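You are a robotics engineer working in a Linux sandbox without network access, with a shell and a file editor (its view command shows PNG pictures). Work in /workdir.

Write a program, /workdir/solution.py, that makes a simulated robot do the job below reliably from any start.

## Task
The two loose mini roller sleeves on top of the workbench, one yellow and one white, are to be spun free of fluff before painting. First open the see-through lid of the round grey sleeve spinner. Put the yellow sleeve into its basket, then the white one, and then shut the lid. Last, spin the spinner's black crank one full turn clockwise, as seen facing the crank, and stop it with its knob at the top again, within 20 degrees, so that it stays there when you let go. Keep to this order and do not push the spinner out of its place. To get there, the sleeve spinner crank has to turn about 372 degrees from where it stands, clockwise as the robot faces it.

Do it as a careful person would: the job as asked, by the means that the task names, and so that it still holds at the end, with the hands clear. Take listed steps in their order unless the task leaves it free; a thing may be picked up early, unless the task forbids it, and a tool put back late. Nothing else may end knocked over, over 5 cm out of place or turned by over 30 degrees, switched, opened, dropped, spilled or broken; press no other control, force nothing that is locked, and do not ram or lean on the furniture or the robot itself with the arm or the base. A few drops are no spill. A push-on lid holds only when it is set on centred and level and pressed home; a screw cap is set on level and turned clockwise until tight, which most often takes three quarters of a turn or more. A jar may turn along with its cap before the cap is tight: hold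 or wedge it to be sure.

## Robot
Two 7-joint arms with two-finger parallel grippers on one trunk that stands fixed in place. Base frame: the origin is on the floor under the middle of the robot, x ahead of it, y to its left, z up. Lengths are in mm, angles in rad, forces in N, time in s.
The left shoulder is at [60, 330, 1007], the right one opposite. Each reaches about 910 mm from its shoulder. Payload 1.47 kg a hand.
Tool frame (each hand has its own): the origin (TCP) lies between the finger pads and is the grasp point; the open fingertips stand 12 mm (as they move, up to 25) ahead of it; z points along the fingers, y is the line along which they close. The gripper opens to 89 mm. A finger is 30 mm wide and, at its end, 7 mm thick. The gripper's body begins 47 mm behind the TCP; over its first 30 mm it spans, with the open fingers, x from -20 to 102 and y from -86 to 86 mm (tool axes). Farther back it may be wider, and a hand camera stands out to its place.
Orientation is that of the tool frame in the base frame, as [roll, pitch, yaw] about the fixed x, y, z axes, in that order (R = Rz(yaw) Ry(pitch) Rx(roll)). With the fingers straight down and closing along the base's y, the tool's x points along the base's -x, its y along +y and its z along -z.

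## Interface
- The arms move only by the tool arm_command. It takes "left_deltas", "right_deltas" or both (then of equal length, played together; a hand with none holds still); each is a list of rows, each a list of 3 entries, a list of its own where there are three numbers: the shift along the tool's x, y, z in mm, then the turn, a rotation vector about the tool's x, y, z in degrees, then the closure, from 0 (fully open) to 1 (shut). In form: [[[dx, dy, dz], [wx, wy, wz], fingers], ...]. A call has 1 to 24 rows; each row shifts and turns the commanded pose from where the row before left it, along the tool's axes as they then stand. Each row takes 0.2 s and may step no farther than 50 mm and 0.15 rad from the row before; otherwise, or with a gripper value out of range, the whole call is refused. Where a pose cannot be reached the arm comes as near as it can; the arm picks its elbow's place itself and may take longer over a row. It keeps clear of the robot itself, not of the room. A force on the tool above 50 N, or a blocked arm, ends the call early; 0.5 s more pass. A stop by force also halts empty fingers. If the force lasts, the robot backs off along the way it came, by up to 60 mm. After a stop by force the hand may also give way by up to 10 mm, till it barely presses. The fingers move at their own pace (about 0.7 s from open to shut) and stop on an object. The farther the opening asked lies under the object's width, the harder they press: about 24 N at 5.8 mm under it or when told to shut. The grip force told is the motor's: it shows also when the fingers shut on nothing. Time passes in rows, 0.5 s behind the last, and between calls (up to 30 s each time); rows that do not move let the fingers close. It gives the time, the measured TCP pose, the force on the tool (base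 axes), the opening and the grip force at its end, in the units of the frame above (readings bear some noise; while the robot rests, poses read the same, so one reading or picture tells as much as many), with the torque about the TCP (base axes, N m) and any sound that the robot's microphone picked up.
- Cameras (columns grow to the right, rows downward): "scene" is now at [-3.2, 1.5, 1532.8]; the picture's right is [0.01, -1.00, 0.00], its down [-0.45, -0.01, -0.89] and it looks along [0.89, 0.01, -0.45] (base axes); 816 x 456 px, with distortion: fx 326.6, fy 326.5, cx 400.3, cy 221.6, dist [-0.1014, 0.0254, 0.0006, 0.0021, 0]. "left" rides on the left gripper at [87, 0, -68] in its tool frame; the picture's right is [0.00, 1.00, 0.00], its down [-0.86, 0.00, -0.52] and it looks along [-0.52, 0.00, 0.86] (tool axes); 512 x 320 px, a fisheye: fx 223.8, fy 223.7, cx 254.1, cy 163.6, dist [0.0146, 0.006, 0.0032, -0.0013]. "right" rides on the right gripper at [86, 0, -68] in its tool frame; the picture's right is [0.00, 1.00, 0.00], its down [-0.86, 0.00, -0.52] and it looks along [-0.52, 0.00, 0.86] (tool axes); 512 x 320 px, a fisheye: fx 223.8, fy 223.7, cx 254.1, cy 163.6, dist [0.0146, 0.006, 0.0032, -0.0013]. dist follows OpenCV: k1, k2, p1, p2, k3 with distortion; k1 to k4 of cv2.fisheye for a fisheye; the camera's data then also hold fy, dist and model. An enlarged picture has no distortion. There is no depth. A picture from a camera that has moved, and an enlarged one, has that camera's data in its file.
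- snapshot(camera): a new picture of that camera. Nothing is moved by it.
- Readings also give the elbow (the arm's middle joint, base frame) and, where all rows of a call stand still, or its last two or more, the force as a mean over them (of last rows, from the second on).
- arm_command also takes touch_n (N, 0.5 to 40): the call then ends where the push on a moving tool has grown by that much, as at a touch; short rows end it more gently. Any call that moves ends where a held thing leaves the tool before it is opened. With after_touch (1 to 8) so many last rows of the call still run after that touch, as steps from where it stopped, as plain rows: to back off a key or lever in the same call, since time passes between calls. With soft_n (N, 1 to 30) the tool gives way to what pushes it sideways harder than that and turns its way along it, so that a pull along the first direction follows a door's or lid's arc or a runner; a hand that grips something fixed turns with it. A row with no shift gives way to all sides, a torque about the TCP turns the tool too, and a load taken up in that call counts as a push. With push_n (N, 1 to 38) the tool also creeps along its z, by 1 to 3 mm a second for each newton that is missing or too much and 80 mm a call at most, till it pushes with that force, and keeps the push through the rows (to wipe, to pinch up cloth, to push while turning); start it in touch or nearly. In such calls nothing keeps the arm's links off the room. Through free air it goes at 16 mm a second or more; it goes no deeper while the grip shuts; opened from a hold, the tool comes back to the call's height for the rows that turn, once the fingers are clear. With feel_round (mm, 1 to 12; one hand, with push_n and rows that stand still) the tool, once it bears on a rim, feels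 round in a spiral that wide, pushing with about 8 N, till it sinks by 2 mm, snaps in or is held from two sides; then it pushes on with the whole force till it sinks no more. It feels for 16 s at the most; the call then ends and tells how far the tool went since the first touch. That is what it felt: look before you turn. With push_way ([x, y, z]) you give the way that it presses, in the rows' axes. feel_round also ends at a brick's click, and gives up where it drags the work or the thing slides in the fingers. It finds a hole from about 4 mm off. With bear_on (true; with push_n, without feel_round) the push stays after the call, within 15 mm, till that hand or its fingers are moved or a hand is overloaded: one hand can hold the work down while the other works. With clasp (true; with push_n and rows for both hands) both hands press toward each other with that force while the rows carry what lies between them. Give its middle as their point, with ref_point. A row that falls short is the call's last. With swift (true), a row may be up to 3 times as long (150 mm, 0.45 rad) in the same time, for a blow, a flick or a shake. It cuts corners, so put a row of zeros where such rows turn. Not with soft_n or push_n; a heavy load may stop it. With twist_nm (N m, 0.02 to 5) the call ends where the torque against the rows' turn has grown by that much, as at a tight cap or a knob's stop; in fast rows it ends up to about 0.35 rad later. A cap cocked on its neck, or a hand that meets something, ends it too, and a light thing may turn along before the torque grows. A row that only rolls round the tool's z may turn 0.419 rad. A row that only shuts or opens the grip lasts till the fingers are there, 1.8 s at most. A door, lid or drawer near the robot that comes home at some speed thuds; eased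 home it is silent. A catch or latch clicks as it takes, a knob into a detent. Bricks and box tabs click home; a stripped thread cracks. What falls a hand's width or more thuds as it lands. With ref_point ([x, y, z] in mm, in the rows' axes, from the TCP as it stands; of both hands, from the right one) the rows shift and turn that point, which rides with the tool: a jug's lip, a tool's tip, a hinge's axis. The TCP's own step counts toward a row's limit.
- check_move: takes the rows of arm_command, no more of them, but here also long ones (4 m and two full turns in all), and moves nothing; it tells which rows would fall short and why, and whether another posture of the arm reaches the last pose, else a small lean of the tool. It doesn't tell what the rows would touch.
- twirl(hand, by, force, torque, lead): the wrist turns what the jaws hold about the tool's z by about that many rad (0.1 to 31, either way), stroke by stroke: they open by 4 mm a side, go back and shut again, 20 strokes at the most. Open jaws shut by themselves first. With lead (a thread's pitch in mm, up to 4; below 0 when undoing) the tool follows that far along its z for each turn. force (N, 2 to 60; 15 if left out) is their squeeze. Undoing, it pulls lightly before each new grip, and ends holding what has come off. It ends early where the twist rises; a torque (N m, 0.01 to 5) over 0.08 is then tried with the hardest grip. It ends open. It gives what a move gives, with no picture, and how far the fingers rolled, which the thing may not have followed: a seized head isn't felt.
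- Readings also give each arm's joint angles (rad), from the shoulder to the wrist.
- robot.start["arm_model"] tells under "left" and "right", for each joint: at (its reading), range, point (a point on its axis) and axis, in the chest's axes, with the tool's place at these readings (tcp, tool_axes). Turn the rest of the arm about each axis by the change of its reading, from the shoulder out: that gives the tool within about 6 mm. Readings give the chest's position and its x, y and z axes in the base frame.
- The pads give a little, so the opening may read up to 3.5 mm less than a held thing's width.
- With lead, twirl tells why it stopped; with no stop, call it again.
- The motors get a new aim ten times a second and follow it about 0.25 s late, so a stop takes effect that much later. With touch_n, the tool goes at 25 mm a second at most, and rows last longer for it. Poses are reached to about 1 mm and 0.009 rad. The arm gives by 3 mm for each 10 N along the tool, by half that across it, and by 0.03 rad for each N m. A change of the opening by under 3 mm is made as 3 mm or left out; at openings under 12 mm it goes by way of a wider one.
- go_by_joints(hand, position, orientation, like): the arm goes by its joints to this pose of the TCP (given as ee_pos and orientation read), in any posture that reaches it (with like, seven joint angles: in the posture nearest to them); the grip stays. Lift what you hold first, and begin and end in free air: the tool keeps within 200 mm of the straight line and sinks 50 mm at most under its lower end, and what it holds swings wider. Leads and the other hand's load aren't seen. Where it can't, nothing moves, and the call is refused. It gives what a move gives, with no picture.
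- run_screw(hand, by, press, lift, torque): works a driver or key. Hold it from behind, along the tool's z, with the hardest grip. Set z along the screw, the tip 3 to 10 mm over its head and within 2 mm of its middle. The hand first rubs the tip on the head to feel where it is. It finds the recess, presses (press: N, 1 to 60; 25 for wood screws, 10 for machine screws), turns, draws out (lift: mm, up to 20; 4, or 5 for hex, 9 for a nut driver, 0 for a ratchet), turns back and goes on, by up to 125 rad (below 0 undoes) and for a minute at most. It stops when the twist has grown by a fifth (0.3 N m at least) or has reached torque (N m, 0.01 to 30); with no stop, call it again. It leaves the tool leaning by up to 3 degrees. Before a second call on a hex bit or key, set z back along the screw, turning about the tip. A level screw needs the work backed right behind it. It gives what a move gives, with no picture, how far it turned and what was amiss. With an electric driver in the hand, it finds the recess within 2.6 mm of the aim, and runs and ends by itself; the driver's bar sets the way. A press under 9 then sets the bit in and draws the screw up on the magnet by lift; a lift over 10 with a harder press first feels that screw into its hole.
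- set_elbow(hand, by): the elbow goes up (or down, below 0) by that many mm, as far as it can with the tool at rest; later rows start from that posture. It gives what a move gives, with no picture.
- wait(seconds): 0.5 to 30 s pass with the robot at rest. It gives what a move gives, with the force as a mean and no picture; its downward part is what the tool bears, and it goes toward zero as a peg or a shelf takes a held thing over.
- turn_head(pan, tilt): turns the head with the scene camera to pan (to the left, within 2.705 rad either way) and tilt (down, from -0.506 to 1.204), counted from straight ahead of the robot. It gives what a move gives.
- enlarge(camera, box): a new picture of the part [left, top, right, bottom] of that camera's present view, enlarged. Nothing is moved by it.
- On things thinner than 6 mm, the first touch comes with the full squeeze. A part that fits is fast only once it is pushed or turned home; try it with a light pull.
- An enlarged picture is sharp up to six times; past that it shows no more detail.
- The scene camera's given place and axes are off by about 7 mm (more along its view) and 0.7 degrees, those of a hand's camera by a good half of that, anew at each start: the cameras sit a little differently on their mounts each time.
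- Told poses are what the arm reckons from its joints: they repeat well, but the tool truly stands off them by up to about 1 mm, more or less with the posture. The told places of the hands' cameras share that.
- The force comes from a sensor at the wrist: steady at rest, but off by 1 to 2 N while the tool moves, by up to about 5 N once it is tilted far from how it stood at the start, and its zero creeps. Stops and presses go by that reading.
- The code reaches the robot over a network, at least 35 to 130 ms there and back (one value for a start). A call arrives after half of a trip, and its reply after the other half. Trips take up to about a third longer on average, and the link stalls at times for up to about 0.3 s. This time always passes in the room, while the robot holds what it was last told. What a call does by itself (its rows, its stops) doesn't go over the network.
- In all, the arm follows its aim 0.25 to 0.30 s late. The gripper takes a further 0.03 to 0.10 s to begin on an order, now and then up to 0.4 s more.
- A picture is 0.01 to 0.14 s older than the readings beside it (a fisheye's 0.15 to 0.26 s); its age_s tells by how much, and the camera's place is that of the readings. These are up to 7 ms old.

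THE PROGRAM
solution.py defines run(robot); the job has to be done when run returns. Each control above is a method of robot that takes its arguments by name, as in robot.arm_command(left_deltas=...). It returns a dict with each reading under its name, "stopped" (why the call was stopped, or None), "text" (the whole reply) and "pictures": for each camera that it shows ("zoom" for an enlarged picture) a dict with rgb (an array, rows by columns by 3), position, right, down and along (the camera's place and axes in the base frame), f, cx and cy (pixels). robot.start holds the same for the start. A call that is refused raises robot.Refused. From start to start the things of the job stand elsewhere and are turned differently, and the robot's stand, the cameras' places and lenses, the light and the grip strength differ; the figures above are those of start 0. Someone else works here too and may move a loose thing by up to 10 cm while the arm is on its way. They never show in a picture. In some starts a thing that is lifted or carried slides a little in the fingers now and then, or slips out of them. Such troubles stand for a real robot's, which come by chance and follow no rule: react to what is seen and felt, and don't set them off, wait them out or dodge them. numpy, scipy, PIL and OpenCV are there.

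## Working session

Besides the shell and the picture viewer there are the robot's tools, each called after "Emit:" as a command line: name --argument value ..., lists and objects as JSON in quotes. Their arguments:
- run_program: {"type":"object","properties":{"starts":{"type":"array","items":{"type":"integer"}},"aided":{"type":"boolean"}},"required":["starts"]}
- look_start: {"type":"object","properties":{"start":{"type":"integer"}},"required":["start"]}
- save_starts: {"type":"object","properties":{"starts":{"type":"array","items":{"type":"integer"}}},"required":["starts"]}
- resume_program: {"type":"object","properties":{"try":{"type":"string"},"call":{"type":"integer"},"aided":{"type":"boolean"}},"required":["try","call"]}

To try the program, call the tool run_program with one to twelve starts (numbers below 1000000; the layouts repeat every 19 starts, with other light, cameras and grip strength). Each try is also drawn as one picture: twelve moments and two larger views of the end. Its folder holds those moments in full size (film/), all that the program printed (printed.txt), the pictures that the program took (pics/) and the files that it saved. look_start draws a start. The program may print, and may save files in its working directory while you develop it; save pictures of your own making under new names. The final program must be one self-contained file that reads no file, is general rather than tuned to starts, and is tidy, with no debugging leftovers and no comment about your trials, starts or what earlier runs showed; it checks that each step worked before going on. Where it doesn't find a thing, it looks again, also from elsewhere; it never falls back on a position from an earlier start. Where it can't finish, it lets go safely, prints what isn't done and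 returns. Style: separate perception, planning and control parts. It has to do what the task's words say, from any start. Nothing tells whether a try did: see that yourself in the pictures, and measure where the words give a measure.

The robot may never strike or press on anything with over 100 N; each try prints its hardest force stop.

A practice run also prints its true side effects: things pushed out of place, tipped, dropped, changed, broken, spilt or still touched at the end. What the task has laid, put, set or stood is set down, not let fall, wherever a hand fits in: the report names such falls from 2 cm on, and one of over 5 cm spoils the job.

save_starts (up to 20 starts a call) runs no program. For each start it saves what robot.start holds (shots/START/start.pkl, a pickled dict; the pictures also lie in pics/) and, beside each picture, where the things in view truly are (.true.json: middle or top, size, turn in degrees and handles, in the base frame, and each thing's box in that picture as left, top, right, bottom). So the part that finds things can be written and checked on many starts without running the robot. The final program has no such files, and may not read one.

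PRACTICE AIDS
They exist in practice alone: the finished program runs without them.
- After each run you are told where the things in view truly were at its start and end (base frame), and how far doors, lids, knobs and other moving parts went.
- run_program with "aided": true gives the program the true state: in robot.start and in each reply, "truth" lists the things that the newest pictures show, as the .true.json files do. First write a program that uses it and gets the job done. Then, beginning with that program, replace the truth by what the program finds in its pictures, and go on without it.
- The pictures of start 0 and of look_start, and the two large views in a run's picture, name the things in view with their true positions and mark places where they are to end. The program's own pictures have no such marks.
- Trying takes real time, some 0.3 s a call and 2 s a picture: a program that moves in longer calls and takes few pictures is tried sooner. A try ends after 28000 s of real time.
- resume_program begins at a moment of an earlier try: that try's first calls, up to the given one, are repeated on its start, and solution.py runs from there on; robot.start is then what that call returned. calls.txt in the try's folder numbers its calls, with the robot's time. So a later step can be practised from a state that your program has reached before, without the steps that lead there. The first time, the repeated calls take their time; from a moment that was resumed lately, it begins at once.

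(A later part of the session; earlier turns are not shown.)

Emit:
run_program --starts '[1,4,6,12]' --aided true

```text
start 1: the program ran to its end; ended at 271 s after 212 calls; force stops 0; side effects: none; picture: runs/022_start1/film.png
truly, at the start (base frame, mm): sleeve spinner lid middle [640.0, -139.0, 1112.0], turned to -0.0 degrees (shut 0.0, open 100.0); new mini sleeve middle [779.0, 144.0, 930.0], turned -166.0 degrees; new mini sleeve middle [478.0, 107.0, 930.0], turned -115.0 degrees; sleeve spinner crank middle [481.0, -122.0, 993.0], turned to 168.0 degrees (shut 0.0, open 360.0); sleeve spinner basket middle [640.0, -150.0, 1014.0], turned to 1008.0 degrees (shut 0.0, open 360.0)
truly, at the end (base frame, mm): sleeve spinner lid middle [640.0, -294.0, 1255.0], turned to 96.9 degrees (shut 0.0, open 100.0); new mini sleeve middle [597.0, -123.0, 1030.0], turned 171.0 degrees; sleeve spinner basket top [640.0, -150.0, 977.0], turned 108.0 degrees; new mini sleeve middle [673.0, -178.0, 1028.0], turned -146.0 degrees; sleeve spinner crank middle [481.0, -122.0, 993.0], turned to 167.9 degrees (shut 0.0, open 360.0); sleeve spinner basket middle [640.0, -150.0, 1014.0], turned to 1007.7 degrees (shut 0.0, open 360.0); sleeve spinner middle [640.0, -145.0, 994.0], turned -180.0 degrees
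truly, parts that move: sleeve spinner lid turns from 0 (shut) to 100 (open) degrees: -0 at the start, -0 to 96.9 on the way, 96.9 at the end; sleeve spinner crank turns from 0 (shut) to 360 (open) degrees: 168 at the start, 167.9 to 168 on the way, 167.9 at the end; sleeve spinner basket turns from 0 (shut) to 360 (open) degrees: 1008 at the start, 1007.7 to 1008 on the way, 1007.7 at the end; sleeve spinner basket turns from 0 (shut) to 360 (open) degrees: 1008 at the start, 1007.7 to 1008 on the way, 1007.7 at the end; heat gun switch slides from 0 (shut) to 14 (open) mm: 0 at the start, 0 to 0 on the way, 0 at the end; cordless driver direction switch slides from 0 (shut) to 14 (open) mm: 0 at the start, 0 to 0 on the way, 0 at the end; batten frame left screw turns from 0 (shut) to 1440 (open) degrees: -0 at the start, -0 to -0 on the way, -0 at the end; batten frame right screw turns from 0 (shut) to 1440 (open) degrees: -0 at the start, -0 to -0 on the way, -0 at the end
NOTE sleeve_in_basket ['yellow'] None
NOTE calls 212 t 270.8 cpu 33

start 4: the program ran to its end; ended at 319 s after 237 calls; force stops 0; side effects: none; picture: runs/022_start4/film.png
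truly, at the start (base frame, mm): sleeve spinner lid middle [640.0, -39.0, 1112.0], turned to -0.0 degrees (shut 0.0, open 100.0); new mini sleeve middle [534.0, 398.0, 930.0], turned 107.0 degrees; new mini sleeve middle [648.0, 239.0, 930.0], turned 4.0 degrees; sleeve spinner crank middle [481.0, -22.0, 993.0], turned to 168.0 degrees (shut 0.0, open 360.0)
truly, at the end (base frame, mm): sleeve spinner lid middle [640.0, -193.0, 1256.0], turned to 96.5 degrees (shut 0.0, open 100.0); new mini sleeve middle [651.0, -26.0, 995.0], turned 162.0 degrees; sleeve spinner basket top [640.0, -50.0, 977.0], turned 108.0 degrees; new mini sleeve middle [599.0, -18.0, 1030.0], turned -27.0 degrees; sleeve spinner crank middle [481.0, -22.0, 993.0], turned to 168.0 degrees (shut 0.0, open 360.0); sleeve spinner basket middle [640.0, -50.0, 1014.0], turned to 1007.7 degrees (shut 0.0, open 360.0); sleeve spinner middle [640.0, -45.0, 994.0], turned -180.0 degrees
truly, parts that move: sleeve spinner lid turns from 0 (shut) to 100 (open) degrees: -0 at the start, -0 to 96.5 on the way, 96.5 at the end; sleeve spinner crank turns from 0 (shut) to 360 (open) degrees: 168 at the start, 168 to 168 on the way, 168 at the end; sleeve spinner basket turns from 0 (shut) to 360 (open) degrees: 1008 at the start, 1007.7 to 1008 on the way, 1007.7 at the end; sleeve spinner basket turns from 0 (shut) to 360 (open) degrees: 1008 at the start, 1007.7 to 1008 on the way, 1007.7 at the end; batten frame left screw turns from 0 (shut) to 1440 (open) degrees: -0 at the start, -0 to -0 on the way, -0 at the end; batten frame left screw shank slides from 0 (shut) to 12 (open) mm: 0 at the start, 0 to 0 on the way, 0 at the end; batten frame right screw turns from 0 (shut) to 1440 (open) degrees: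 -0 at the start, -0 to -0 on the way, -0 at the end; batten frame right screw shank slides from 0 (shut) to 12 (open) mm: 0 at the start, 0 to 0 on the way, 0 at the end
178 t=237.4 cpu=30 arm_command follow<glide<move<go_to_start<gts<stand l p=[642.7, 241.1, 1209.1] F=[0.5, -0.5, -0.3] w=0.0  stopped in row 7 (left hand): the held thing left the tool; the commanded 
NOTE calls 237 t 318.4 cpu 43

start 6: the program ran to its end; ended at 276 s after 206 calls; force stops 0; side effects: none; picture: runs/022_start6/film.png
truly, at the start (base frame, mm): sleeve spinner lid middle [640.0, -89.0, 1112.0], turned to -0.0 degrees (shut 0.0, open 100.0); new mini sleeve middle [774.0, 181.0, 930.0], turned 173.0 degrees; new mini sleeve middle [638.0, 235.0, 930.0], turned 123.0 degrees; sleeve spinner crank middle [481.0, -72.0, 993.0], turned to 168.0 degrees (shut 0.0, open 360.0); sleeve spinner basket middle [640.0, -100.0, 1014.0], turned to 1008.0 degrees (shut 0.0, open 360.0)
truly, at the end (base frame, mm): sleeve spinner lid middle [640.0, -243.0, 1256.0], turned to 96.4 degrees (shut 0.0, open 100.0); new mini sleeve middle [632.0, -127.0, 995.0], turned 159.0 degrees; sleeve spinner basket top [640.0, -100.0, 977.0], turned 108.0 degrees; new mini sleeve middle [604.0, -75.0, 1027.0], turned 97.0 degrees; sleeve spinner crank middle [481.0, -72.0, 993.0], turned to 167.9 degrees (shut 0.0, open 360.0); sleeve spinner basket middle [640.0, -100.0, 1014.0], turned to 1007.7 degrees (shut 0.0, open 360.0); sleeve spinner middle [640.0, -95.0, 994.0], turned 180.0 degrees
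truly, parts that move: sleeve spinner lid turns from 0 (shut) to 100 (open) degrees: -0 at the start, -0 to 96.4 on the way, 96.4 at the end; sleeve spinner crank turns from 0 (shut) to 360 (open) degrees: 168 at the start, 167.9 to 168 on the way, 167.9 at the end; sleeve spinner basket turns from 0 (shut) to 360 (open) degrees: 1008 at the start, 1007.8 to 1008 on the way, 1007.8 at the end; sleeve spinner basket turns from 0 (shut) to 360 (open) degrees: 1008 at the start, 1007.7 to 1008 on the way, 1007.7 at the end; batten frame left screw shank slides from 0 (shut) to 12 (open) mm: 0 at the start, 0 to 0 on the way, 0 at the end; heat gun switch slides from 0 (shut) to 14 (open) mm: 0 at the start, 0 to 0 on the way, 0 at the end; batten frame left screw turns from 0 (shut) to 1440 (open) degrees: -0 at the start, -0 to -0 on the way, -0 at the end; batten frame right screw turns from 0 (shut) to 1440 (open) degrees: -0 at the start, -0 to -0 on the way, -0 at the end
NOTE sleeve_in_basket ['yellow'] None
NOTE sleeve_in_basket ['yellow'] None
NOTE sleeve_in_basket ['yellow'] None
NOTE calls 206 t 275.5 cpu 31

start 12: the program ran to its end; ended at 282 s after 206 calls; force stops 0; side effects: none; picture: runs/022_start12/film.png
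truly, at the start (base frame, mm): sleeve spinner lid middle [640.0, -139.0, 1112.0], turned to -0.0 degrees (shut 0.0, open 100.0); new mini sleeve middle [768.0, 243.0, 930.0], turned 106.0 degrees; new mini sleeve middle [667.0, 60.0, 930.0], turned -176.0 degrees; sleeve spinner crank middle [481.0, -122.0, 993.0], turned to 168.0 degrees (shut 0.0, open 360.0); sleeve spinner basket middle [640.0, -150.0, 1014.0], turned to 1008.0 degrees (shut 0.0, open 360.0)
truly, at the end (base frame, mm): sleeve spinner lid middle [640.0, -292.0, 1256.0], turned to 96.0 degrees (shut 0.0, open 100.0); new mini sleeve middle [648.0, -118.0, 1029.0], turned 44.0 degrees; sleeve spinner basket top [640.0, -150.0, 977.0], turned 108.0 degrees; new mini sleeve middle [592.0, -163.0, 1027.0], turned 138.0 degrees; sleeve spinner crank middle [481.0, -122.0, 993.0], turned to 167.9 degrees (shut 0.0, open 360.0); sleeve spinner basket middle [640.0, -150.0, 1014.0], turned to 1007.5 degrees (shut 0.0, open 360.0); sleeve spinner middle [640.0, -145.0, 994.0], turned -180.0 degrees
truly, parts that move: sleeve spinner lid turns from 0 (shut) to 100 (open) degrees: -0 at the start, -0 to 96 on the way, 96 at the end; sleeve spinner crank turns from 0 (shut) to 360 (open) degrees: 168 at the start, 167.9 to 168 on the way, 167.9 at the end; sleeve spinner basket turns from 0 (shut) to 360 (open) degrees: 1008 at the start, 1007.7 to 1008 on the way, 1007.7 at the end; sleeve spinner basket turns from 0 (shut) to 360 (open) degrees: 1008 at the start, 1007.5 to 1008 on the way, 1007.5 at the end; cordless driver direction switch slides from 0 (shut) to 14 (open) mm: 0 at the start, 0 to 0 on the way, 0 at the end; heat gun switch slides from 0 (shut) to 14 (open) mm: 0 at the start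, 0 to 0 on the way, 0 at the end; batten frame left screw turns from 0 (shut) to 1440 (open) degrees: -0 at the start, -0 to -0 on the way, -0 at the end; batten frame right screw turns from 0 (shut) to 1440 (open) degrees: -0 at the start, -0 to -0 on the way, -0 at the end
NOTE sleeve_in_basket ['yellow'] None
NOTE sleeve_in_basket ['yellow'] None
NOTE sleeve_in_basket ['yellow'] None
NOTE calls 206 t 281.4 cpu 32
```

```bash
cd /workdir && ls && wc -l src/*.py && cat src/00_common.py && cat src/20_see.py
```

```text
dev
pics
runs
shots
solution.py
src
start0
  164 src/00_common.py
  567 src/20_see.py
  595 src/30_plan.py
  108 src/40_control.py
  319 src/50_job.py
 1753 total
"""Loads two roller sleeves into a hand-cranked spinner, shuts it and turns its crank once.

Parts: shapes of the things, perception, planning, control, and the job that ties them together.
Lengths are in mm and angles in rad; places are in the robot's base frame unless said otherwise.
"""
from collections import namedtuple
from contextlib import suppress
from dataclasses import dataclass, replace
from functools import cached_property, partial
from itertools import product
from math import ceil, cos, pi, radians, sin

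import cv2
import numpy as np
from scipy.ndimage import map_coordinates
from scipy.spatial import ConvexHull
from scipy.spatial.transform import Rotation

SIDES = ("left", "right")
COLOURS = ("yellow", "white")
X, Y, Z = np.eye(3)


class Trouble(Exception):
    """A step did not work."""


def other_side(side):
    return SIDES[1 - SIDES.index(side)]


def unit(v):
    v = np.asarray(v, float)
    return v / np.maximum(np.linalg.norm(v, axis=-1, keepdims=True), 1e-9)


def turn(axis, angle):
    return Rotation.from_rotvec(np.asarray(axis, float) * angle).as_matrix()


def turn_between(a, b):
    """The rotation vector, in the axes a, that takes them to the axes b."""
    return Rotation.from_matrix(a.T @ b).as_rotvec()


def axes_from(z, x):
    """Axes with the given z and with their x as near to the given one as can be."""
    z = unit(z)
    x = unit(x - z * (z @ x))
    return np.column_stack([x, np.cross(z, x), z])


def level(heading):
    """Horizontal unit vectors of the given headings."""
    heading = np.asarray(heading, float)
    return np.stack([np.cos(heading), np.sin(heading), 0 * heading], -1)


def heading_of(v):
    return float(np.arctan2(v[1], v[0]))


def wrap(angle):
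    return (angle + pi) % (2 * pi) - pi


def slab_distance(*excesses):
    """Distance to a body, from how far a point lies beyond each of its pairs of faces."""
    return np.sqrt(sum(np.maximum(e, 0) ** 2 for e in excesses)) + np.minimum(np.maximum.reduce(excesses), 0)


def box_distance(points, low, high):
    return slab_distance(*np.moveaxis(np.maximum(low - points, points - high), -1, 0))


def rod_distance(points, centre, axis, radius, half):
    offset = points - centre
    along = offset @ axis
    across = np.sqrt(np.maximum(np.einsum("...k,...k", offset, offset) - along ** 2, 0))
    return slab_distance(across - radius, np.abs(along) - half)


# ======================================================================================================
# Shapes of the things
# ======================================================================================================
# The spinner's own frame lies on the bench under the basket's axis. Seen facing the crank, its x points
# away and its y to the left. The crank's angle counts clockwise from the top.

USUAL_BENCH_HEIGHT = 880.0
BASE_LOW, BASE_HIGH, BASE_ROUNDING = np.array([-130.0, -139.7, 6.7]), np.array([130.0, 150.0, 75.4]), 21.0
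DRUM_RADIUS, DRUM_INSIDE, DRUM_TOP = 117.0, 112.0, 228.0
BAND_RADIUS, BAND_LOW, BAND_HIGH = 123.6, 207.8, 220.1
BASKET_RADIUS, BASKET_INSIDE, BASKET_TOP, BASKET_FLOOR = 94.8, 90.0, 207.4, 97.0
RIB_INSIDE, RIB_TOP = 68.0, 190.0
HINGE = np.array([0.0, -130.0, 235.0])
HINGE_LOW, HINGE_HIGH = np.array([-39.4, -139.6, 191.0]), np.array([39.4, -120.0, 227.3])
LID_RADIUS, LID_TOP, LID_OPEN = 121.0, 236.0, radians(97)
TAB_LOW, TAB_HIGH = np.array([-24.0, 110.0, 229.3]), np.array([24.0, 154.5, 240.7])
CRANK_AXIS, CRANK_RADIUS, CRANK_FRONT = np.array([0.0, 20.0, 75.3]), 54.8, -146.0
KNOB_ROOT, KNOB_END, KNOB_RADIUS, KNOB_BEVEL = -145.0, -200.0, 10.8, 3.0
SLEEVE_RADIUS, SLEEVE_HALF, HOLE_RADIUS = 18.0, 50.0, 3.3

FULL_OPENING = 88.8
FINGER_HALF_WIDTH = 15.0
CAMERA_PLACE, CAMERA_PITCH = np.array([87.0, 0.0, -68.0]), radians(31.2)


def fingertip_reach(opening):
    """How far the fingertips stand ahead of the TCP at an opening."""
    return np.interp(opening, [20, 36, 50, 60, 70, 80, 89], [24.5, 24.0, 22.5, 20.5, 18.2, 15.2, 12.0])


def knob_place(crank, x):
    """The point of the knob's axis at the given x, in the spinner's frame."""
    return CRANK_AXIS + np.array([x, -CRANK_RADIUS * sin(crank), CRANK_RADIUS * cos(crank)])


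def swing_with_lid(points, lid):
    """Points of the shut lid, in the spinner's frame, once it has opened by an angle."""
    return (points - HINGE) @ turn(X, lid).T + HINGE


@dataclass(frozen=True)
class Spinner:
    origin: np.ndarray
    yaw: float
    crank: float = 0.0
    lid: float = 0.0

    @property
    def axes(self):
        return turn(Z, self.yaw)

    @property
    def bench(self):
        return self.origin[2]

    def to_base(self, points):
        return np.asarray(points, float) @ self.axes.T + self.origin

    def to_own(self, points):
        return (points - self.origin) @ self.axes


@dataclass(frozen=True)
class Sleeve:
    centre: np.ndarray
    axis: np.ndarray

    @property
    def upright(self):
        return abs(self.axis[2]) > 0.9

    def out_of(self, origin, axes):
        """From the frame with this origin and these axes to the base frame."""
        return Sleeve(origin + axes @ self.centre, axes @ self.axis)

    def into(self, origin, axes):
        return Sleeve((self.centre - origin) @ axes, self.axis @ axes)


Waypoint = namedtuple("Waypoint", "place axes opening")


# ======================================================================================================
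# Perception: pictures
# ======================================================================================================

def ramp(values, low, high):
    return np.clip((values - low) / (high - low), 0, 1)


def tones(rgb):
    """Lightness, blueness and greenness. A colour cast or a shadow only shifts them."""
    red, green, blue = np.moveaxis(np.log(rgb), -1, 0)
    return (red + green + blue) / 3, blue - red, green - 0.7 * red - 0.3 * blue


def commonest(colours):
    shades = np.transpose(tones(colours)) / [0.25, 0.04, 0.01]
    alike = np.linalg.norm(shades[:, None] - shades, axis=2) < 1
    return np.median(colours[alike[alike.sum(1).argmax()]], axis=0)


def cue_maps(rgb):
    """From colours in which the bench is (1, 1, 1): how much each pixel looks like each material."""
    light, blue, green = tones(rgb)
    lit = ramp(light, -1.3, -0.9)
    return {"black": 1 - rgb.mean(-1), "hole": 1 - rgb.mean(-1), "pale": rgb.mean(-1), "blue": rgb[..., 2] - rgb[..., 0],
            "dark": ramp(light, -0.7, -1.2),
            "grey": lit * ramp(blue, 0.15, 0.4) * ramp(blue, 0.85, 0.65) * ramp(green, 0.015, 0.04),
            "yellow": lit * ramp(green - 0.05 * blue, 0.015, 0.055) * ramp(blue, 0.25, 0.12),
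            "white": lit * ramp(blue, 0.06, 0.22) * ramp(green - 0.12 * blue, 0.005, -0.008),
            "wood": ramp(light, -0.5, -0.35) * ramp(np.abs(blue), 0.14, 0.08) * ramp(np.abs(green), 0.03, 0.015)}


@dataclass(frozen=True)
class View:
    camera: str
    place: np.ndarray
    axes: np.ndarray
    lens: dict
    rgb: np.ndarray
    blinkers: tuple = ()
    cues: dict = None

    @classmethod
    def of(cls, camera, picture, blinkers=()):
        right, down, along = (np.array(picture[key], float) for key in ("right", "down", "along"))
        rgb = cv2.GaussianBlur(np.asarray(picture["rgb"], np.float32), (0, 0), 0.8) + 10
        return cls(camera, np.array(picture["position"], float), axes_from(along, right), picture, rgb, blinkers)

    def remounted(self, error):
        """The view with its camera shifted and turned, in the camera's own axes."""
        return replace(self, place=self.place + self.axes @ error[:3], axes=self.axes @ turn(error[3:], 1))

    def balanced(self, bench_colour):
        return replace(self, cues=cue_maps(self.rgb / np.float32(bench_colour)))

    def project(self, points):
        x, y, z = np.moveaxis((points - self.place) @ self.axes, -1, 0)
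        across, k = np.hypot(x, y) + 1e-9, self.lens.get("dist")
        if self.lens.get("model") == "fisheye":
            angle = np.arctan2(across, z)
            radius = angle * np.polyval([*k[::-1], 1], angle ** 2)
        else:
            radius = across / np.maximum(z, 1e-3)
            if k is not None:
                radius = radius * np.polyval([k[1], k[0], 1], radius ** 2)
        scale = self.lens["f"] * radius / across
        return np.stack([self.lens["cx"] + scale * x, self.lens["cy"] + scale * y], -1)

    def shows(self, points):
        pixels = self.project(points)
        within = (pixels > 3).all(-1) & (pixels < np.array(self.rgb.shape[1::-1]) - 4).all(-1)
        return within & (unit(points - self.place) @ self.axes[:, 2] > 0.46)

    def read(self, image, points):
        """The values of an image at the places where points appear."""
        columns, rows = np.moveaxis(self.project(points), -1, 0)
        return map_coordinates(image, [rows, columns], order=1, mode="nearest")

    def pixel_size(self, points):
        return np.linalg.norm(points - self.place, axis=-1) / self.lens["f"]

    def box_around(self, target, radius):
        """The part of the picture that holds a ball."""
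        sight = axes_from(target - self.place, self.axes[:, 0])
        pixels = self.project(target + radius * level(np.arange(8) * pi / 4) @ sight.T)
        size = self.rgb.shape[1::-1]
        low = np.clip(pixels.min(0), 0, np.subtract(size, 24))
        return [int(v) for v in (*low, *np.clip(pixels.max(0), low + 24, size))]

    def colours(self, points):
        return np.transpose([self.read(self.rgb[..., channel], points) for channel in range(3)])


# ======================================================================================================
# Perception: laying the outlines of solids on a picture
# ======================================================================================================

LEAST_STEP = {"black": 0.07, "hole": 0.2, "pale": 0.04, "blue": 0.07, "yellow": 0.25, "white": 0.25}


@dataclass
class Solid:
    """A convex body. Its cue is greater inside its outline than outside; with none it only hides things."""
    corners: np.ndarray
    name: str = ""
    cue: str = None
    hollow: bool = False

    @cached_property
    def faces(self):
        return ConvexHull(self.corners).equations

    def entry(self, eye, points):
        """Where the rays from an eye to points enter, as a share of their length; infinite if they miss."""
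        height, rate = self.faces[:, :3] @ eye + self.faces[:, 3], (points - eye) @ self.faces[:, :3].T + 1e-12
        enter = np.where(rate < 0, -height / rate, 0).max(1)
        return np.where(enter < np.where(rate > 0, -height / rate, np.inf).min(1), enter, np.inf)


def block(low, high, rounding=0.0):
    corners = np.array(list(product(*zip(np.add(low, rounding), np.subtract(high, rounding)))))
    if not rounding:
        return corners
    octant = unit(list(product(range(3), repeat=3))[1:]) * rounding
    return np.concatenate([corner + octant * np.sign(corner - corners.mean(0)) for corner in corners])


def rod(centre, axis, radius, half, sides=24):
    ring = level(np.arange(sides) * 2 * pi / sides) @ axes_from(axis, X if abs(axis[0]) < 0.9 else Y).T * radius
    return np.concatenate([centre + ring + axis * end for end in (-half, half)])


def hand_solids(pose, load=None):
    """The fingers, their links and their load, which hide things from their hand's camera."""
    tip, gap = fingertip_reach(pose.opening), pose.opening / 2
    bodies = [block([-25, -70, -130], [25, 70, -45])]
    for side in (np.array([1, 1, 1]), np.array([1, -1, 1])):
        bodies += [side * block([-16, gap - 1, tip - 45], [16, gap + 12, tip + 1]),
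                   side * np.r_[block([-16, gap, tip - 45], [16, gap + 18, tip - 32]), block([-16, 5, -60], [16, 65, -50])]]
    if load:
        bodies.append(rod(load.centre, load.axis, SLEEVE_RADIUS + 5, SLEEVE_HALF + 10))
    return tuple(Solid(pose.place + body @ pose.axes.T) for body in bodies)


def trace(view, corners):
    """Points along the outline of a convex body, as blends of its corners, and the outward way at each."""
    offsets = corners - view.place
    sight = axes_from(offsets.mean(0), view.axes[:, 0])
    flat = offsets @ sight
    flat = flat[:, :2] / np.maximum(flat[:, 2:], 1)
    loop = cv2.convexHull(np.float32(flat), returnPoints=False)[:, 0]
    ends = np.r_[loop, loop[0]]
    lengths = np.r_[0, np.cumsum(np.linalg.norm(np.diff(flat[ends], axis=0), axis=1))]
    count = int(np.clip(lengths[-1] * np.linalg.norm(offsets.mean(0)) / 5, 20, 120))
    side, share = np.divmod(np.interp((np.arange(count) + 0.5) / count * lengths[-1], lengths, range(len(ends))), 1)
    first, second = (np.eye(len(corners))[ends[side.astype(int) + step]] for step in (0, 1))
    outward = unit(np.cross(second @ offsets, first @ offsets))
    return first + share[:, None] * (second - first), outward


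def contrast(view, corners, cue, margin=3.0):
    """How much greater a cue is just inside an outline than just outside it."""
    blend, outward = trace(view, corners)
    points = blend @ corners
    inside, outside = (view.read(view.cues[cue], points + outward * way) for way in (-margin, margin))
    return np.mean((inside - outside) * view.shows(points))


class Edges:
    """The edges in a picture that lie along the visible outline of one solid among others."""

    def __init__(self, view, solid, solids, reach):
        blend, outward = trace(view, solid.corners)
        points = blend @ solid.corners
        clear = view.shows(points - reach * outward) & view.shows(points + reach * outward)
        for other in solids:
            if other is not solid and not other.hollow:
                entry = np.minimum(*(other.entry(view.place, points + outward * way) for way in (0, 1.5)))
                clear &= np.isinf(entry) if solid.cue == "blue" else entry > 1
        for blinker in view.blinkers:
            clear &= np.isinf(np.minimum(*(blinker.entry(view.place, points + outward * way) for way in (-2, 2))))
        self.blend, self.outward, points = blend[clear], outward[clear], points[clear]
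        self.grain = np.hypot(0.4, 0.5 * view.pixel_size(points))
        self.offsets, self.found = self.search(view, solid.cue, points, reach)
        rays = points + self.outward * self.offsets[:, None] - view.place
        self.normals = unit(np.cross(rays, np.cross(self.outward, rays))) @ view.axes

    def search(self, view, cue, points, reach):
        """How far outward the most likely edge lies from each point, and where there is one."""
        steps = np.linspace(-reach, reach, 41)
        probes = points[:, None] + self.outward[:, None] * steps[:, None]
        span = (self.outward * np.maximum(2.5 * self.grain, reach / 12)[:, None])[:, None]
        fall = view.read(view.cues[cue], probes - span) - view.read(view.cues[cue], probes + span)
< truncated lines 372-460 >
... np.linalg.norm(a.origin - b.origin) > distance or abs(wrap(a.yaw - b.yaw) * KNOB_END) > distance


def changed_spinner(spinner, change):
    return Spinner(spinner.origin + change[:3], *np.add([spinner.yaw, spinner.crank, spinner.lid], change[3:6]))


def grid(middle, reach, step):
    """Level points, a step apart, within some reach of a point."""
    offsets = np.array(list(product(np.arange(-reach, reach + 1, step), repeat=2)))
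    return middle + np.pad(offsets[np.hypot(*offsets.T) <= reach], ((0, 0), (0, 1)))


def peaks(score, places, apart, count):
    """The indices of the highest scores at places that lie apart."""
    order, best = np.argsort(-score), []
    while len(order) and len(best) < count:
        best.append(order[0])
        order = order[np.linalg.norm(places[order] - places[order[0]], axis=1) > apart]
    return best


def bench_colour(views, origin):
    """The commonest colour of the bench round a spinner."""
    spinner, colours = Solid(rod(origin + Z * LID_TOP / 2, Z, BASE_HIGH[1], LID_TOP / 2)), []
    for view in views:
        points = grid(origin, 340, 20)
        for screen in (spinner, *view.blinkers):
            points = points[view.shows(points) & np.isinf(screen.entry(view.place, points))]
        colours.append(view.colours(points))
    return commonest(np.concatenate(colours))


def likely_drums(view, origins, count=4):
    """The origins at which the view best shows a drum with a black band that is bluer than the bench round it."""
    origins = origins[view.shows(origins + Z * BAND_LOW) & view.shows(origins + Z * BASE_HIGH[2])]
    facing = np.arctan2(*(view.place - origins)[:, 1::-1].T)[:, None]
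    light, blue, _ = tones(view.rgb)

    def read(image, spread, radius, height):
        return view.read(image, origins[:, None] + level(facing + np.linspace(-spread, spread, 9)) * radius + Z * height)

    band, below, above = (read(light, 1.1, BAND_RADIUS, (BAND_LOW + BAND_HIGH) / 2 + rise) for rise in (0, -25, 28))
    walls = np.concatenate([read(blue, 1.3, DRUM_RADIUS, height) for height in (110, 150, 190)], 1)
    bluer = walls - np.median(read(blue, 1.9, 215, 0), axis=1, keepdims=True)
    score = ramp(np.minimum(below, above) - band, 0, 0.6).mean(1) + ramp(np.abs(bluer - 0.5), 0.3, 0.1).mean(1)
    return origins[peaks(score, origins, 60, count)]


def with_likely_crank(view, spinner):
    choices = [replace(spinner, crank=crank) for crank in np.radians(np.arange(-180, 180, 3))]
    return max(choices, key=lambda s: contrast(view, knob_corners(s), "dark", 4))


def with_likely_lid(view, spinner):
    choices = [replace(spinner, lid=lid) for lid in np.radians(np.arange(0, 105, 1.0))]
    return max(choices, key=lambda s: contrast(view, tab_corners(s), "grey"))


def with_likely_yaw(view, origin):
    """The spinner at an origin, turned so that its base, its hinge and its knob fit best."""
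    def score(spinner):
        still = sum(contrast(view, spinner.to_base(part.corners), "grey", 8) for part in SPINNER_PARTS[:2])
        return still + max(contrast(view, knob_corners(replace(spinner, crank=crank)), "dark", 7)
                           for crank in np.arange(12) * pi / 6)

    facing = heading_of(origin - view.place)
    return max((Spinner(origin, facing + yaw) for yaw in np.radians(np.arange(-90, 91, 4))), key=score)


def agreement(hits, *names):
    """The share of the named outlines' visible points that lie on edges, but less where only few are visible."""
    flags = np.concatenate([hits[name] for name in names or hits])
    return flags.sum() / max(len(flags), 8)


def fit_spinner(view, spinner, spread, reaches):
    change, hits = fit_outlines(lambda c: ([view], spinner_solids(changed_spinner(spinner, c))), spread, reaches)
    return changed_spinner(spinner, change), hits[0]


def search_spinner(view, origins):
    """The spinner and the bench's colour, or None."""
    for origin in likely_drums(view, origins):
        colour = bench_colour([view], origin)
        view = view.balanced(colour)
        spinner = with_likely_yaw(view, origin)
        spinner, _ = fit_spinner(view, spinner, [30, 30, 15, 0.15, 0, 0], (20, 14, 10, 7))
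        spinner = with_likely_lid(view, with_likely_crank(view, spinner))
        spinner, hits = fit_spinner(view, spinner, [30, 30, 15, 0.1, 0.1, 0.02], (7, 5))
        if min(agreement(hits, name) for name in ("band", "base", "knob")) > 0.5:
            return spinner, colour
    return None


# ======================================================================================================
# Perception: the sleeves
# ======================================================================================================

def sleeve_solids(sleeve, colour, eye):
    """A sleeve and the hole in the end of it that faces an eye."""
    end = sleeve.axis * np.sign(sleeve.axis @ (eye - sleeve.centre))
    return [Solid(rod(sleeve.centre, end, SLEEVE_RADIUS, SLEEVE_HALF), "sleeve", colour),
            Solid(rod(sleeve.centre + end * (SLEEVE_HALF + 0.3), end, HOLE_RADIUS, 0.1), "hole", "hole")]


def with_white_as_lightness(view):
    """The view for the basket, which has the white sleeve's hue but is darker."""
    return replace(view, cues={**view.cues, "white": 3 + 2.5 * np.log(view.cues["pale"]) - view.cues["yellow"]})


def changed_sleeve(sleeve, change):
    return Sleeve(sleeve.centre + change[:3], turn(change[3:], 1) @ sleeve.axis)


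def likely_sleeves(view, cue, feet, axes, count=3):
    """The sleeves that fit a view from afar best, among those that rest on one of the feet with one of the axes."""
    centres = (feet[:, None] + Z * np.where(axes[:, 2:], SLEEVE_HALF, SLEEVE_RADIUS)).reshape(-1, 3)
    axes = np.tile(axes, (len(feet), 1))
    keep = view.shows(centres) & (view.read(view.cues[cue], centres + 8 * view.axes[:, 0]) > 0.3)
    centres, axes = centres[keep], axes[keep]
    sight = unit(centres - view.place)
    beside = unit(np.cross(axes, sight))
    beyond = np.cross(sight, beside) * (SLEEVE_RADIUS * np.abs((axes * sight).sum(1, keepdims=True)) + 8)

    def read(spots):
        points = centres[:, None] + np.array(list(spots)) @ np.stack([axes, beside, beyond], 1)
        return view.read(view.cues[cue], points).mean(1)

    along = np.linspace(-42, 42, 5)
    past_ends = [(SLEEVE_HALF * end, aside, end) for end, aside in product((-1, 1), (-9, 0, 9))]
    score = read(product(along, (-10, 10), [0])) - read([*product(along, (-27, 27), [0]), *past_ends])
    return [Sleeve(centres[index], axes[index]) for index in peaks(score, centres, 35, count) if score[index] > 0.2]


def fit_sleeve(view, cue, sleeve, screens):
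    """The sleeve, at rest on what bears it, as it fits a close view best, and how well; below 1 it is none."""
    def picture_it(change):
        return [view], sleeve_solids(changed_sleeve(sleeve, change), cue, view.place) + screens

    change, (hits,) = fit_outlines(picture_it, [20, 20, 0, 0, 0, 0 if sleeve.upright else 0.3], (12, 8, 5, 4, 3))
    sleeve = changed_sleeve(sleeve, change)
    corners = rod(sleeve.centre, sleeve.axis, SLEEVE_RADIUS, SLEEVE_HALF)
    if DEBUG: print('   FIT', view.camera, cue, sleeve.centre, sleeve.axis, *(round(float(v), 2) for v in (agreement(hits, "sleeve"), agreement(hits, "hole"), contrast(view, corners, cue, 4))))
    merit = (agreement(hits, "sleeve") + contrast(view, corners, cue, 4)) / 2 + 0.2 * (agreement(hits, "hole") > 0.7)
    return sleeve, merit / 0.7

DEBUG = False

# ======================================================================================================
# Perception: the robot's eyes
# ======================================================================================================

CAMERAS = ("scene", *SIDES)
MOUNT_SPREAD = np.array([[4, 4, 8, 0.007, 0.007, 0.005], *[[3.5, 3.5, 4.5, 0.007, 0.007, 0.005]] * 2])
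HEAD_POSES = [(pan, tilt) for tilt in (0.55, 0.85) for pan in (0.0, 0.7, -0.7, 1.4, -1.4)]
UPRIGHT, LYING = np.array([Z]), level(np.arange(12) * pi / 12)


def bench_spots(spinner):
    spots = grid(spinner.origin, 800, 6)
    return spots[box_distance(spinner.to_own(spots) + Z * 40, BASE_LOW, BASE_HIGH) > 8]


class Eyes:
    """Takes pictures and finds the things in them. It learns how each camera sits and how it renders the bench."""

    def __init__(self, robot):
        self.robot = robot
        self.mounts = dict.fromkeys(CAMERAS, np.zeros(6))
        self.bench_colours = {}  # in enlarged pictures, whose exposure is steady
        self.overview = None

    def corrected(self, view):
        return view.remounted(self.mounts[view.camera]).balanced(self.bench_colours.get(view.camera, 200.0))

    def look(self, arm=None):
        """The view of an arm's camera, or of the scene camera."""
        camera = arm.side if arm else "scene"
        self.robot.wait(seconds=0.5)
        picture = self.robot.snapshot(camera=camera)["pictures"][camera]
        return self.corrected(View.of(camera, picture, hand_solids(arm.pose, arm.load) if arm else ()))

    def enlarge(self, view, target, radius):
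        picture = self.robot.enlarge(camera=view.camera, box=view.box_around(target, radius))["pictures"]["zoom"]
        return self.corrected(View.of(view.camera, picture, view.blinkers))

    def close_view(self, spinner, arm=None):
        return self.enlarge(self.look(arm), spinner.origin + Z * 110, 230)

    def find_spinner(self, bench=USUAL_BENCH_HEIGHT):
        """Searches the bench with the scene camera, and turns the head if need be."""
        for pose in (None, *HEAD_POSES):
            if pose:
                self.robot.turn_head(pan=pose[0], tilt=pose[1])
            view = self.look()
            found = search_spinner(view, grid(Z * bench, 1200, 8))
            if found:
                spinner, colour = found
                if not view.shows(spinner.to_base(block([-210, -200, 0], [130, 160, 520]))).all():
                    way = unit(spinner.origin + Z * 150 - view.place)
                    self.robot.turn_head(pan=heading_of(way), tilt=float(np.clip(-np.arcsin(way[2]), 0, 1.1)))
                    view = self.look()
                    colour = bench_colour([view], spinner.origin)
                self.bench_colours.setdefault("scene", colour)
                self.overview = view.balanced(colour)
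                return spinner
        raise Trouble("the spinner is nowhere to be seen")

    def calibrate(self, views, spinner):
        """Fits the spinner and the cameras' mounts to views from several sides."""
        for camera in {view.camera for view in views}:
            self.bench_colours[camera] = bench_colour([v for v in views if v.camera == camera], spinner.origin)
        views = [view.balanced(self.bench_colours[view.camera]) for view in views]

        def mounts(change):
            return dict(zip(CAMERAS, change[6:].reshape(-1, 6)))

        def picture_it(change):
            return ([view.remounted(mounts(change)[view.camera]) for view in views],
                    spinner_solids(changed_spinner(spinner, change)))

        spread = np.r_[30, 30, 30, 0.1, 0.2, 0.02, MOUNT_SPREAD.ravel()]
        change, hits = fit_outlines(picture_it, spread, (24, 18, 12, 8, 5, 3, 3))
        if min(map(agreement, hits)) < 0.7:
            raise Trouble("the views of the spinner do not agree")
        self.mounts = {camera: self.mounts[camera] + error for camera, error in mounts(change).items()}
        return changed_spinner(spinner, change)

    def track_spinner(self, known):
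        """The spinner as the scene camera shows it now. Its known place, which is more exact, holds till it moves."""
        found = self.find_spinner(known.bench)
        view = self.enlarge(self.overview, found.origin + Z * 230, 340)
        found = replace(found, origin=np.r_[found.origin[:2], known.bench])
        found = with_likely_lid(view, with_likely_crank(view, found))
        found, _ = fit_spinner(view, found, [5, 5, 0, 0.03, 0.15, 0.03], (7, 4, 3))
        return found if stands_apart(found, known, 4) else replace(known, crank=found.crank, lid=found.lid)

    def spinner_in_place(self, arm, known):
        found, hits = fit_spinner(self.look(arm), known, [8, 8, 0, 0.04, 0.1, 0.02], (12, 8, 5, 3))
        if DEBUG: print('   INPLACE', found.origin - known.origin, round(float(agreement(hits)), 2))
        return agreement(hits) > 0.55 and not stands_apart(found, known, 15)

    def best_sleeve(self, view, cue, guesses, screens):
        """Looks closely at each guess, and gives the one that is surest to be a sleeve, or None."""
        best = (None, 1.0)
        for guess in guesses:
            fit = fit_sleeve(self.enlarge(view, guess.centre, 85), cue, guess, screens)
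            best = max(best, fit, key=lambda pair: pair[1])
            if best[1] > 1.15:
                break
        return best[0]

    def standing_sleeve(self, colour, spinner):
        """A sleeve that stands on the bench in the last overview, or None."""
        guesses = likely_sleeves(self.overview, colour, bench_spots(spinner), UPRIGHT)
        return self.best_sleeve(self.overview, colour, guesses, screens_of(spinner))

    def places_to_search(self, colour, spinner):
        """Where the last overview shows something like a lying sleeve."""
        return [guess.centre for guess in likely_sleeves(self.overview, colour, bench_spots(spinner), LYING)]

    def sleeve_on_bench(self, arm, colour, spinner, target):
        view, spots = self.look(arm), bench_spots(spinner)
        part, spots = self.enlarge(view, target, 330), spots[np.linalg.norm(spots - target, axis=1) < 400]
        guesses = [guess for axes in (LYING, UPRIGHT) for guess in likely_sleeves(part, colour, spots, axes, 2)]
        return self.best_sleeve(view, colour, guesses, screens_of(spinner))

    def sleeve_in_basket(self, arm, colour, spinner):
        floor = spinner.origin + Z * BASKET_FLOOR
        view = with_white_as_lightness(self.enlarge(self.look(arm), floor + Z * SLEEVE_HALF, 120))
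        fits = [fit_sleeve(view, colour, guess, []) for axes in (UPRIGHT, LYING)
                for guess in likely_sleeves(view, colour, grid(floor, BASKET_INSIDE - 15, 4), axes)]
        return max([(None, 1.0), *fits], key=lambda pair: pair[1])[0]

    def sleeve_ahead(self, arm, colour, expected, spinner):
        """A sleeve that is about where it is expected, seen from close by, or None."""
        view = self.enlarge(self.look(arm), expected.centre, 80)
        sleeve, merit = fit_sleeve(view, colour, expected, screens_of(spinner))
        return sleeve if merit > 0.85 and np.linalg.norm(sleeve.centre - expected.centre) < 14 else None

    def bare_spots(self, spots):
        """The spots round which the last overview shows nothing but the bench."""
        patches = spots[:, None] + grid(np.zeros(3), 60, 10)
        bare = self.overview.read(self.overview.cues["wood"], patches) * self.overview.shows(patches)
        return spots[bare.mean(1) > 0.8]
```

```bash
cd /workdir && sed -n 200,302p src/20_see.py
```

```text
    def misses(self, view, solid):
        """By how far the outline of the solid misses these edges, should it or the camera be placed otherwise."""
        return np.einsum("nk,nk->n", (self.blend @ solid.corners - view.place) @ view.axes, self.normals)

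    def hits(self):
        return self.found & (np.abs(self.offsets) < 1.2 + 1.5 * self.grain)


def fit_outlines(picture_it, spread, reaches):
    """The changes, each about as great as its spread or less, that lay outlines on the edges in pictures.

    picture_it gives the views and the solids for a set of changes. With the changes come the solids' names,
    each with a flag for each visible point of its outline that tells whether an edge lies there, for each view.
    """
    change = np.zeros(len(spread))
    for reach in (*reaches, None):
        views, solids = picture_it(change * spread)
        edges = {(v, s): Edges(view, solid, solids, reach or reaches[-1])
                 for (v, view), (s, solid) in product(enumerate(views), enumerate(solids)) if solid.cue}
        if reach is None:
            return change * spread, [{solid.name: edges[v, s].hits() for s, solid in enumerate(solids) if solid.cue}
                                     for v in range(len(views))]

        def misses(trial):
            views, solids = picture_it(trial * spread)
            return np.concatenate([e.misses(views[v], solids[s]) for (v, s), e in edges.items()])

        miss = misses(change)
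        slopes = np.transpose([(misses(change + 1e-3 * way) - miss) * 1e3 for way in np.eye(len(change))])
        trust = np.concatenate([e.found / (3 * e.grain) ** 2 for e in edges.values()])
        step = 0 * change
        for scale in np.geomspace(reach, max(reach / 8, 0.8), 6):
            weighted = slopes.T * trust / (1 + ((miss + slopes @ step) / scale) ** 2) ** 2
            step = -np.linalg.solve(weighted @ slopes + np.eye(len(change)), weighted @ miss + change)
        change = change + step


# ======================================================================================================
# Perception: the spinner
# ======================================================================================================

def build_spinner_parts():
    """The parts that stand still, in the spinner's frame. The drum's mouth is made of staves to leave it open."""
    def disc(radius, low, high, sides=72):
        return rod(Z * (low + high) / 2, Z, radius, (high - low) / 2, sides)

    parts = [Solid(block(BASE_LOW, BASE_HIGH, BASE_ROUNDING), "base", "blue"),
             Solid(block(HINGE_LOW, HINGE_HIGH), "hinge", "blue"),
             Solid(disc(BAND_RADIUS, BAND_LOW, BAND_HIGH), "band", "black", hollow=True),
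             Solid(disc(BASKET_RADIUS, BASKET_TOP - 1, BASKET_TOP), "basket", "pale", hollow=True),
             Solid(disc(DRUM_RADIUS + 2, BASE_HIGH[2], BASKET_TOP - 5, 24), "drum")]
    for heading in np.arange(12) * pi / 6:
        stave = [level(heading + way) * radius + Z * height for way, radius, height
                 in product((-pi / 12, 0, pi / 12), (DRUM_INSIDE, DRUM_RADIUS + 3), (BASKET_TOP - 5, LID_TOP))]
        parts.append(Solid(np.array(stave), "drum"))
    return parts


SPINNER_PARTS = build_spinner_parts()


def knob_corners(spinner):
    middle, half = knob_place(spinner.crank, (KNOB_ROOT + KNOB_END) / 2), (KNOB_ROOT - KNOB_END) / 2
    return spinner.to_base(np.r_[rod(middle, X, KNOB_RADIUS, half - KNOB_BEVEL),
                                 rod(middle, X, KNOB_RADIUS - KNOB_BEVEL, half)])


def tab_corners(spinner):
    return spinner.to_base(swing_with_lid(block(TAB_LOW, TAB_HIGH), spinner.lid))


def spinner_solids(spinner):
    return [Solid(knob_corners(spinner), "knob", "black"), Solid(tab_corners(spinner), "tab", "blue"),
            *(replace(part, corners=spinner.to_base(part.corners)) for part in SPINNER_PARTS)]


def screens_of(spinner):
    """The spinner's solids, where they only hide other things."""
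    return [replace(solid, cue=None) for solid in spinner_solids(spinner)]


def stands_apart(a, b, distance):
    return np.linalg.norm(a.origin - b.origin) > distance or abs(wrap(a.yaw - b.yaw) * KNOB_END) > distance


def changed_spinner(spinner, change):
    return Spinner(spinner.origin + change[:3], *np.add([spinner.yaw, spinner.crank, spinner.lid], change[3:6]))


def grid(middle, reach, step):
    """Level points, a step apart, within some reach of a point."""
    offsets = np.array(list(product(np.arange(-reach, reach + 1, step), repeat=2)))
    return middle + np.pad(offsets[np.hypot(*offsets.T) <= reach], ((0, 0), (0, 1)))


def peaks(score, places, apart, count):
    """The indices of the highest scores at places that lie apart."""
    order, best = np.argsort(-score), []
    while len(order) and len(best) < count:
        best.append(order[0])
        order = order[np.linalg.norm(places[order] - places[order[0]], axis=1) > apart]
    return best
```

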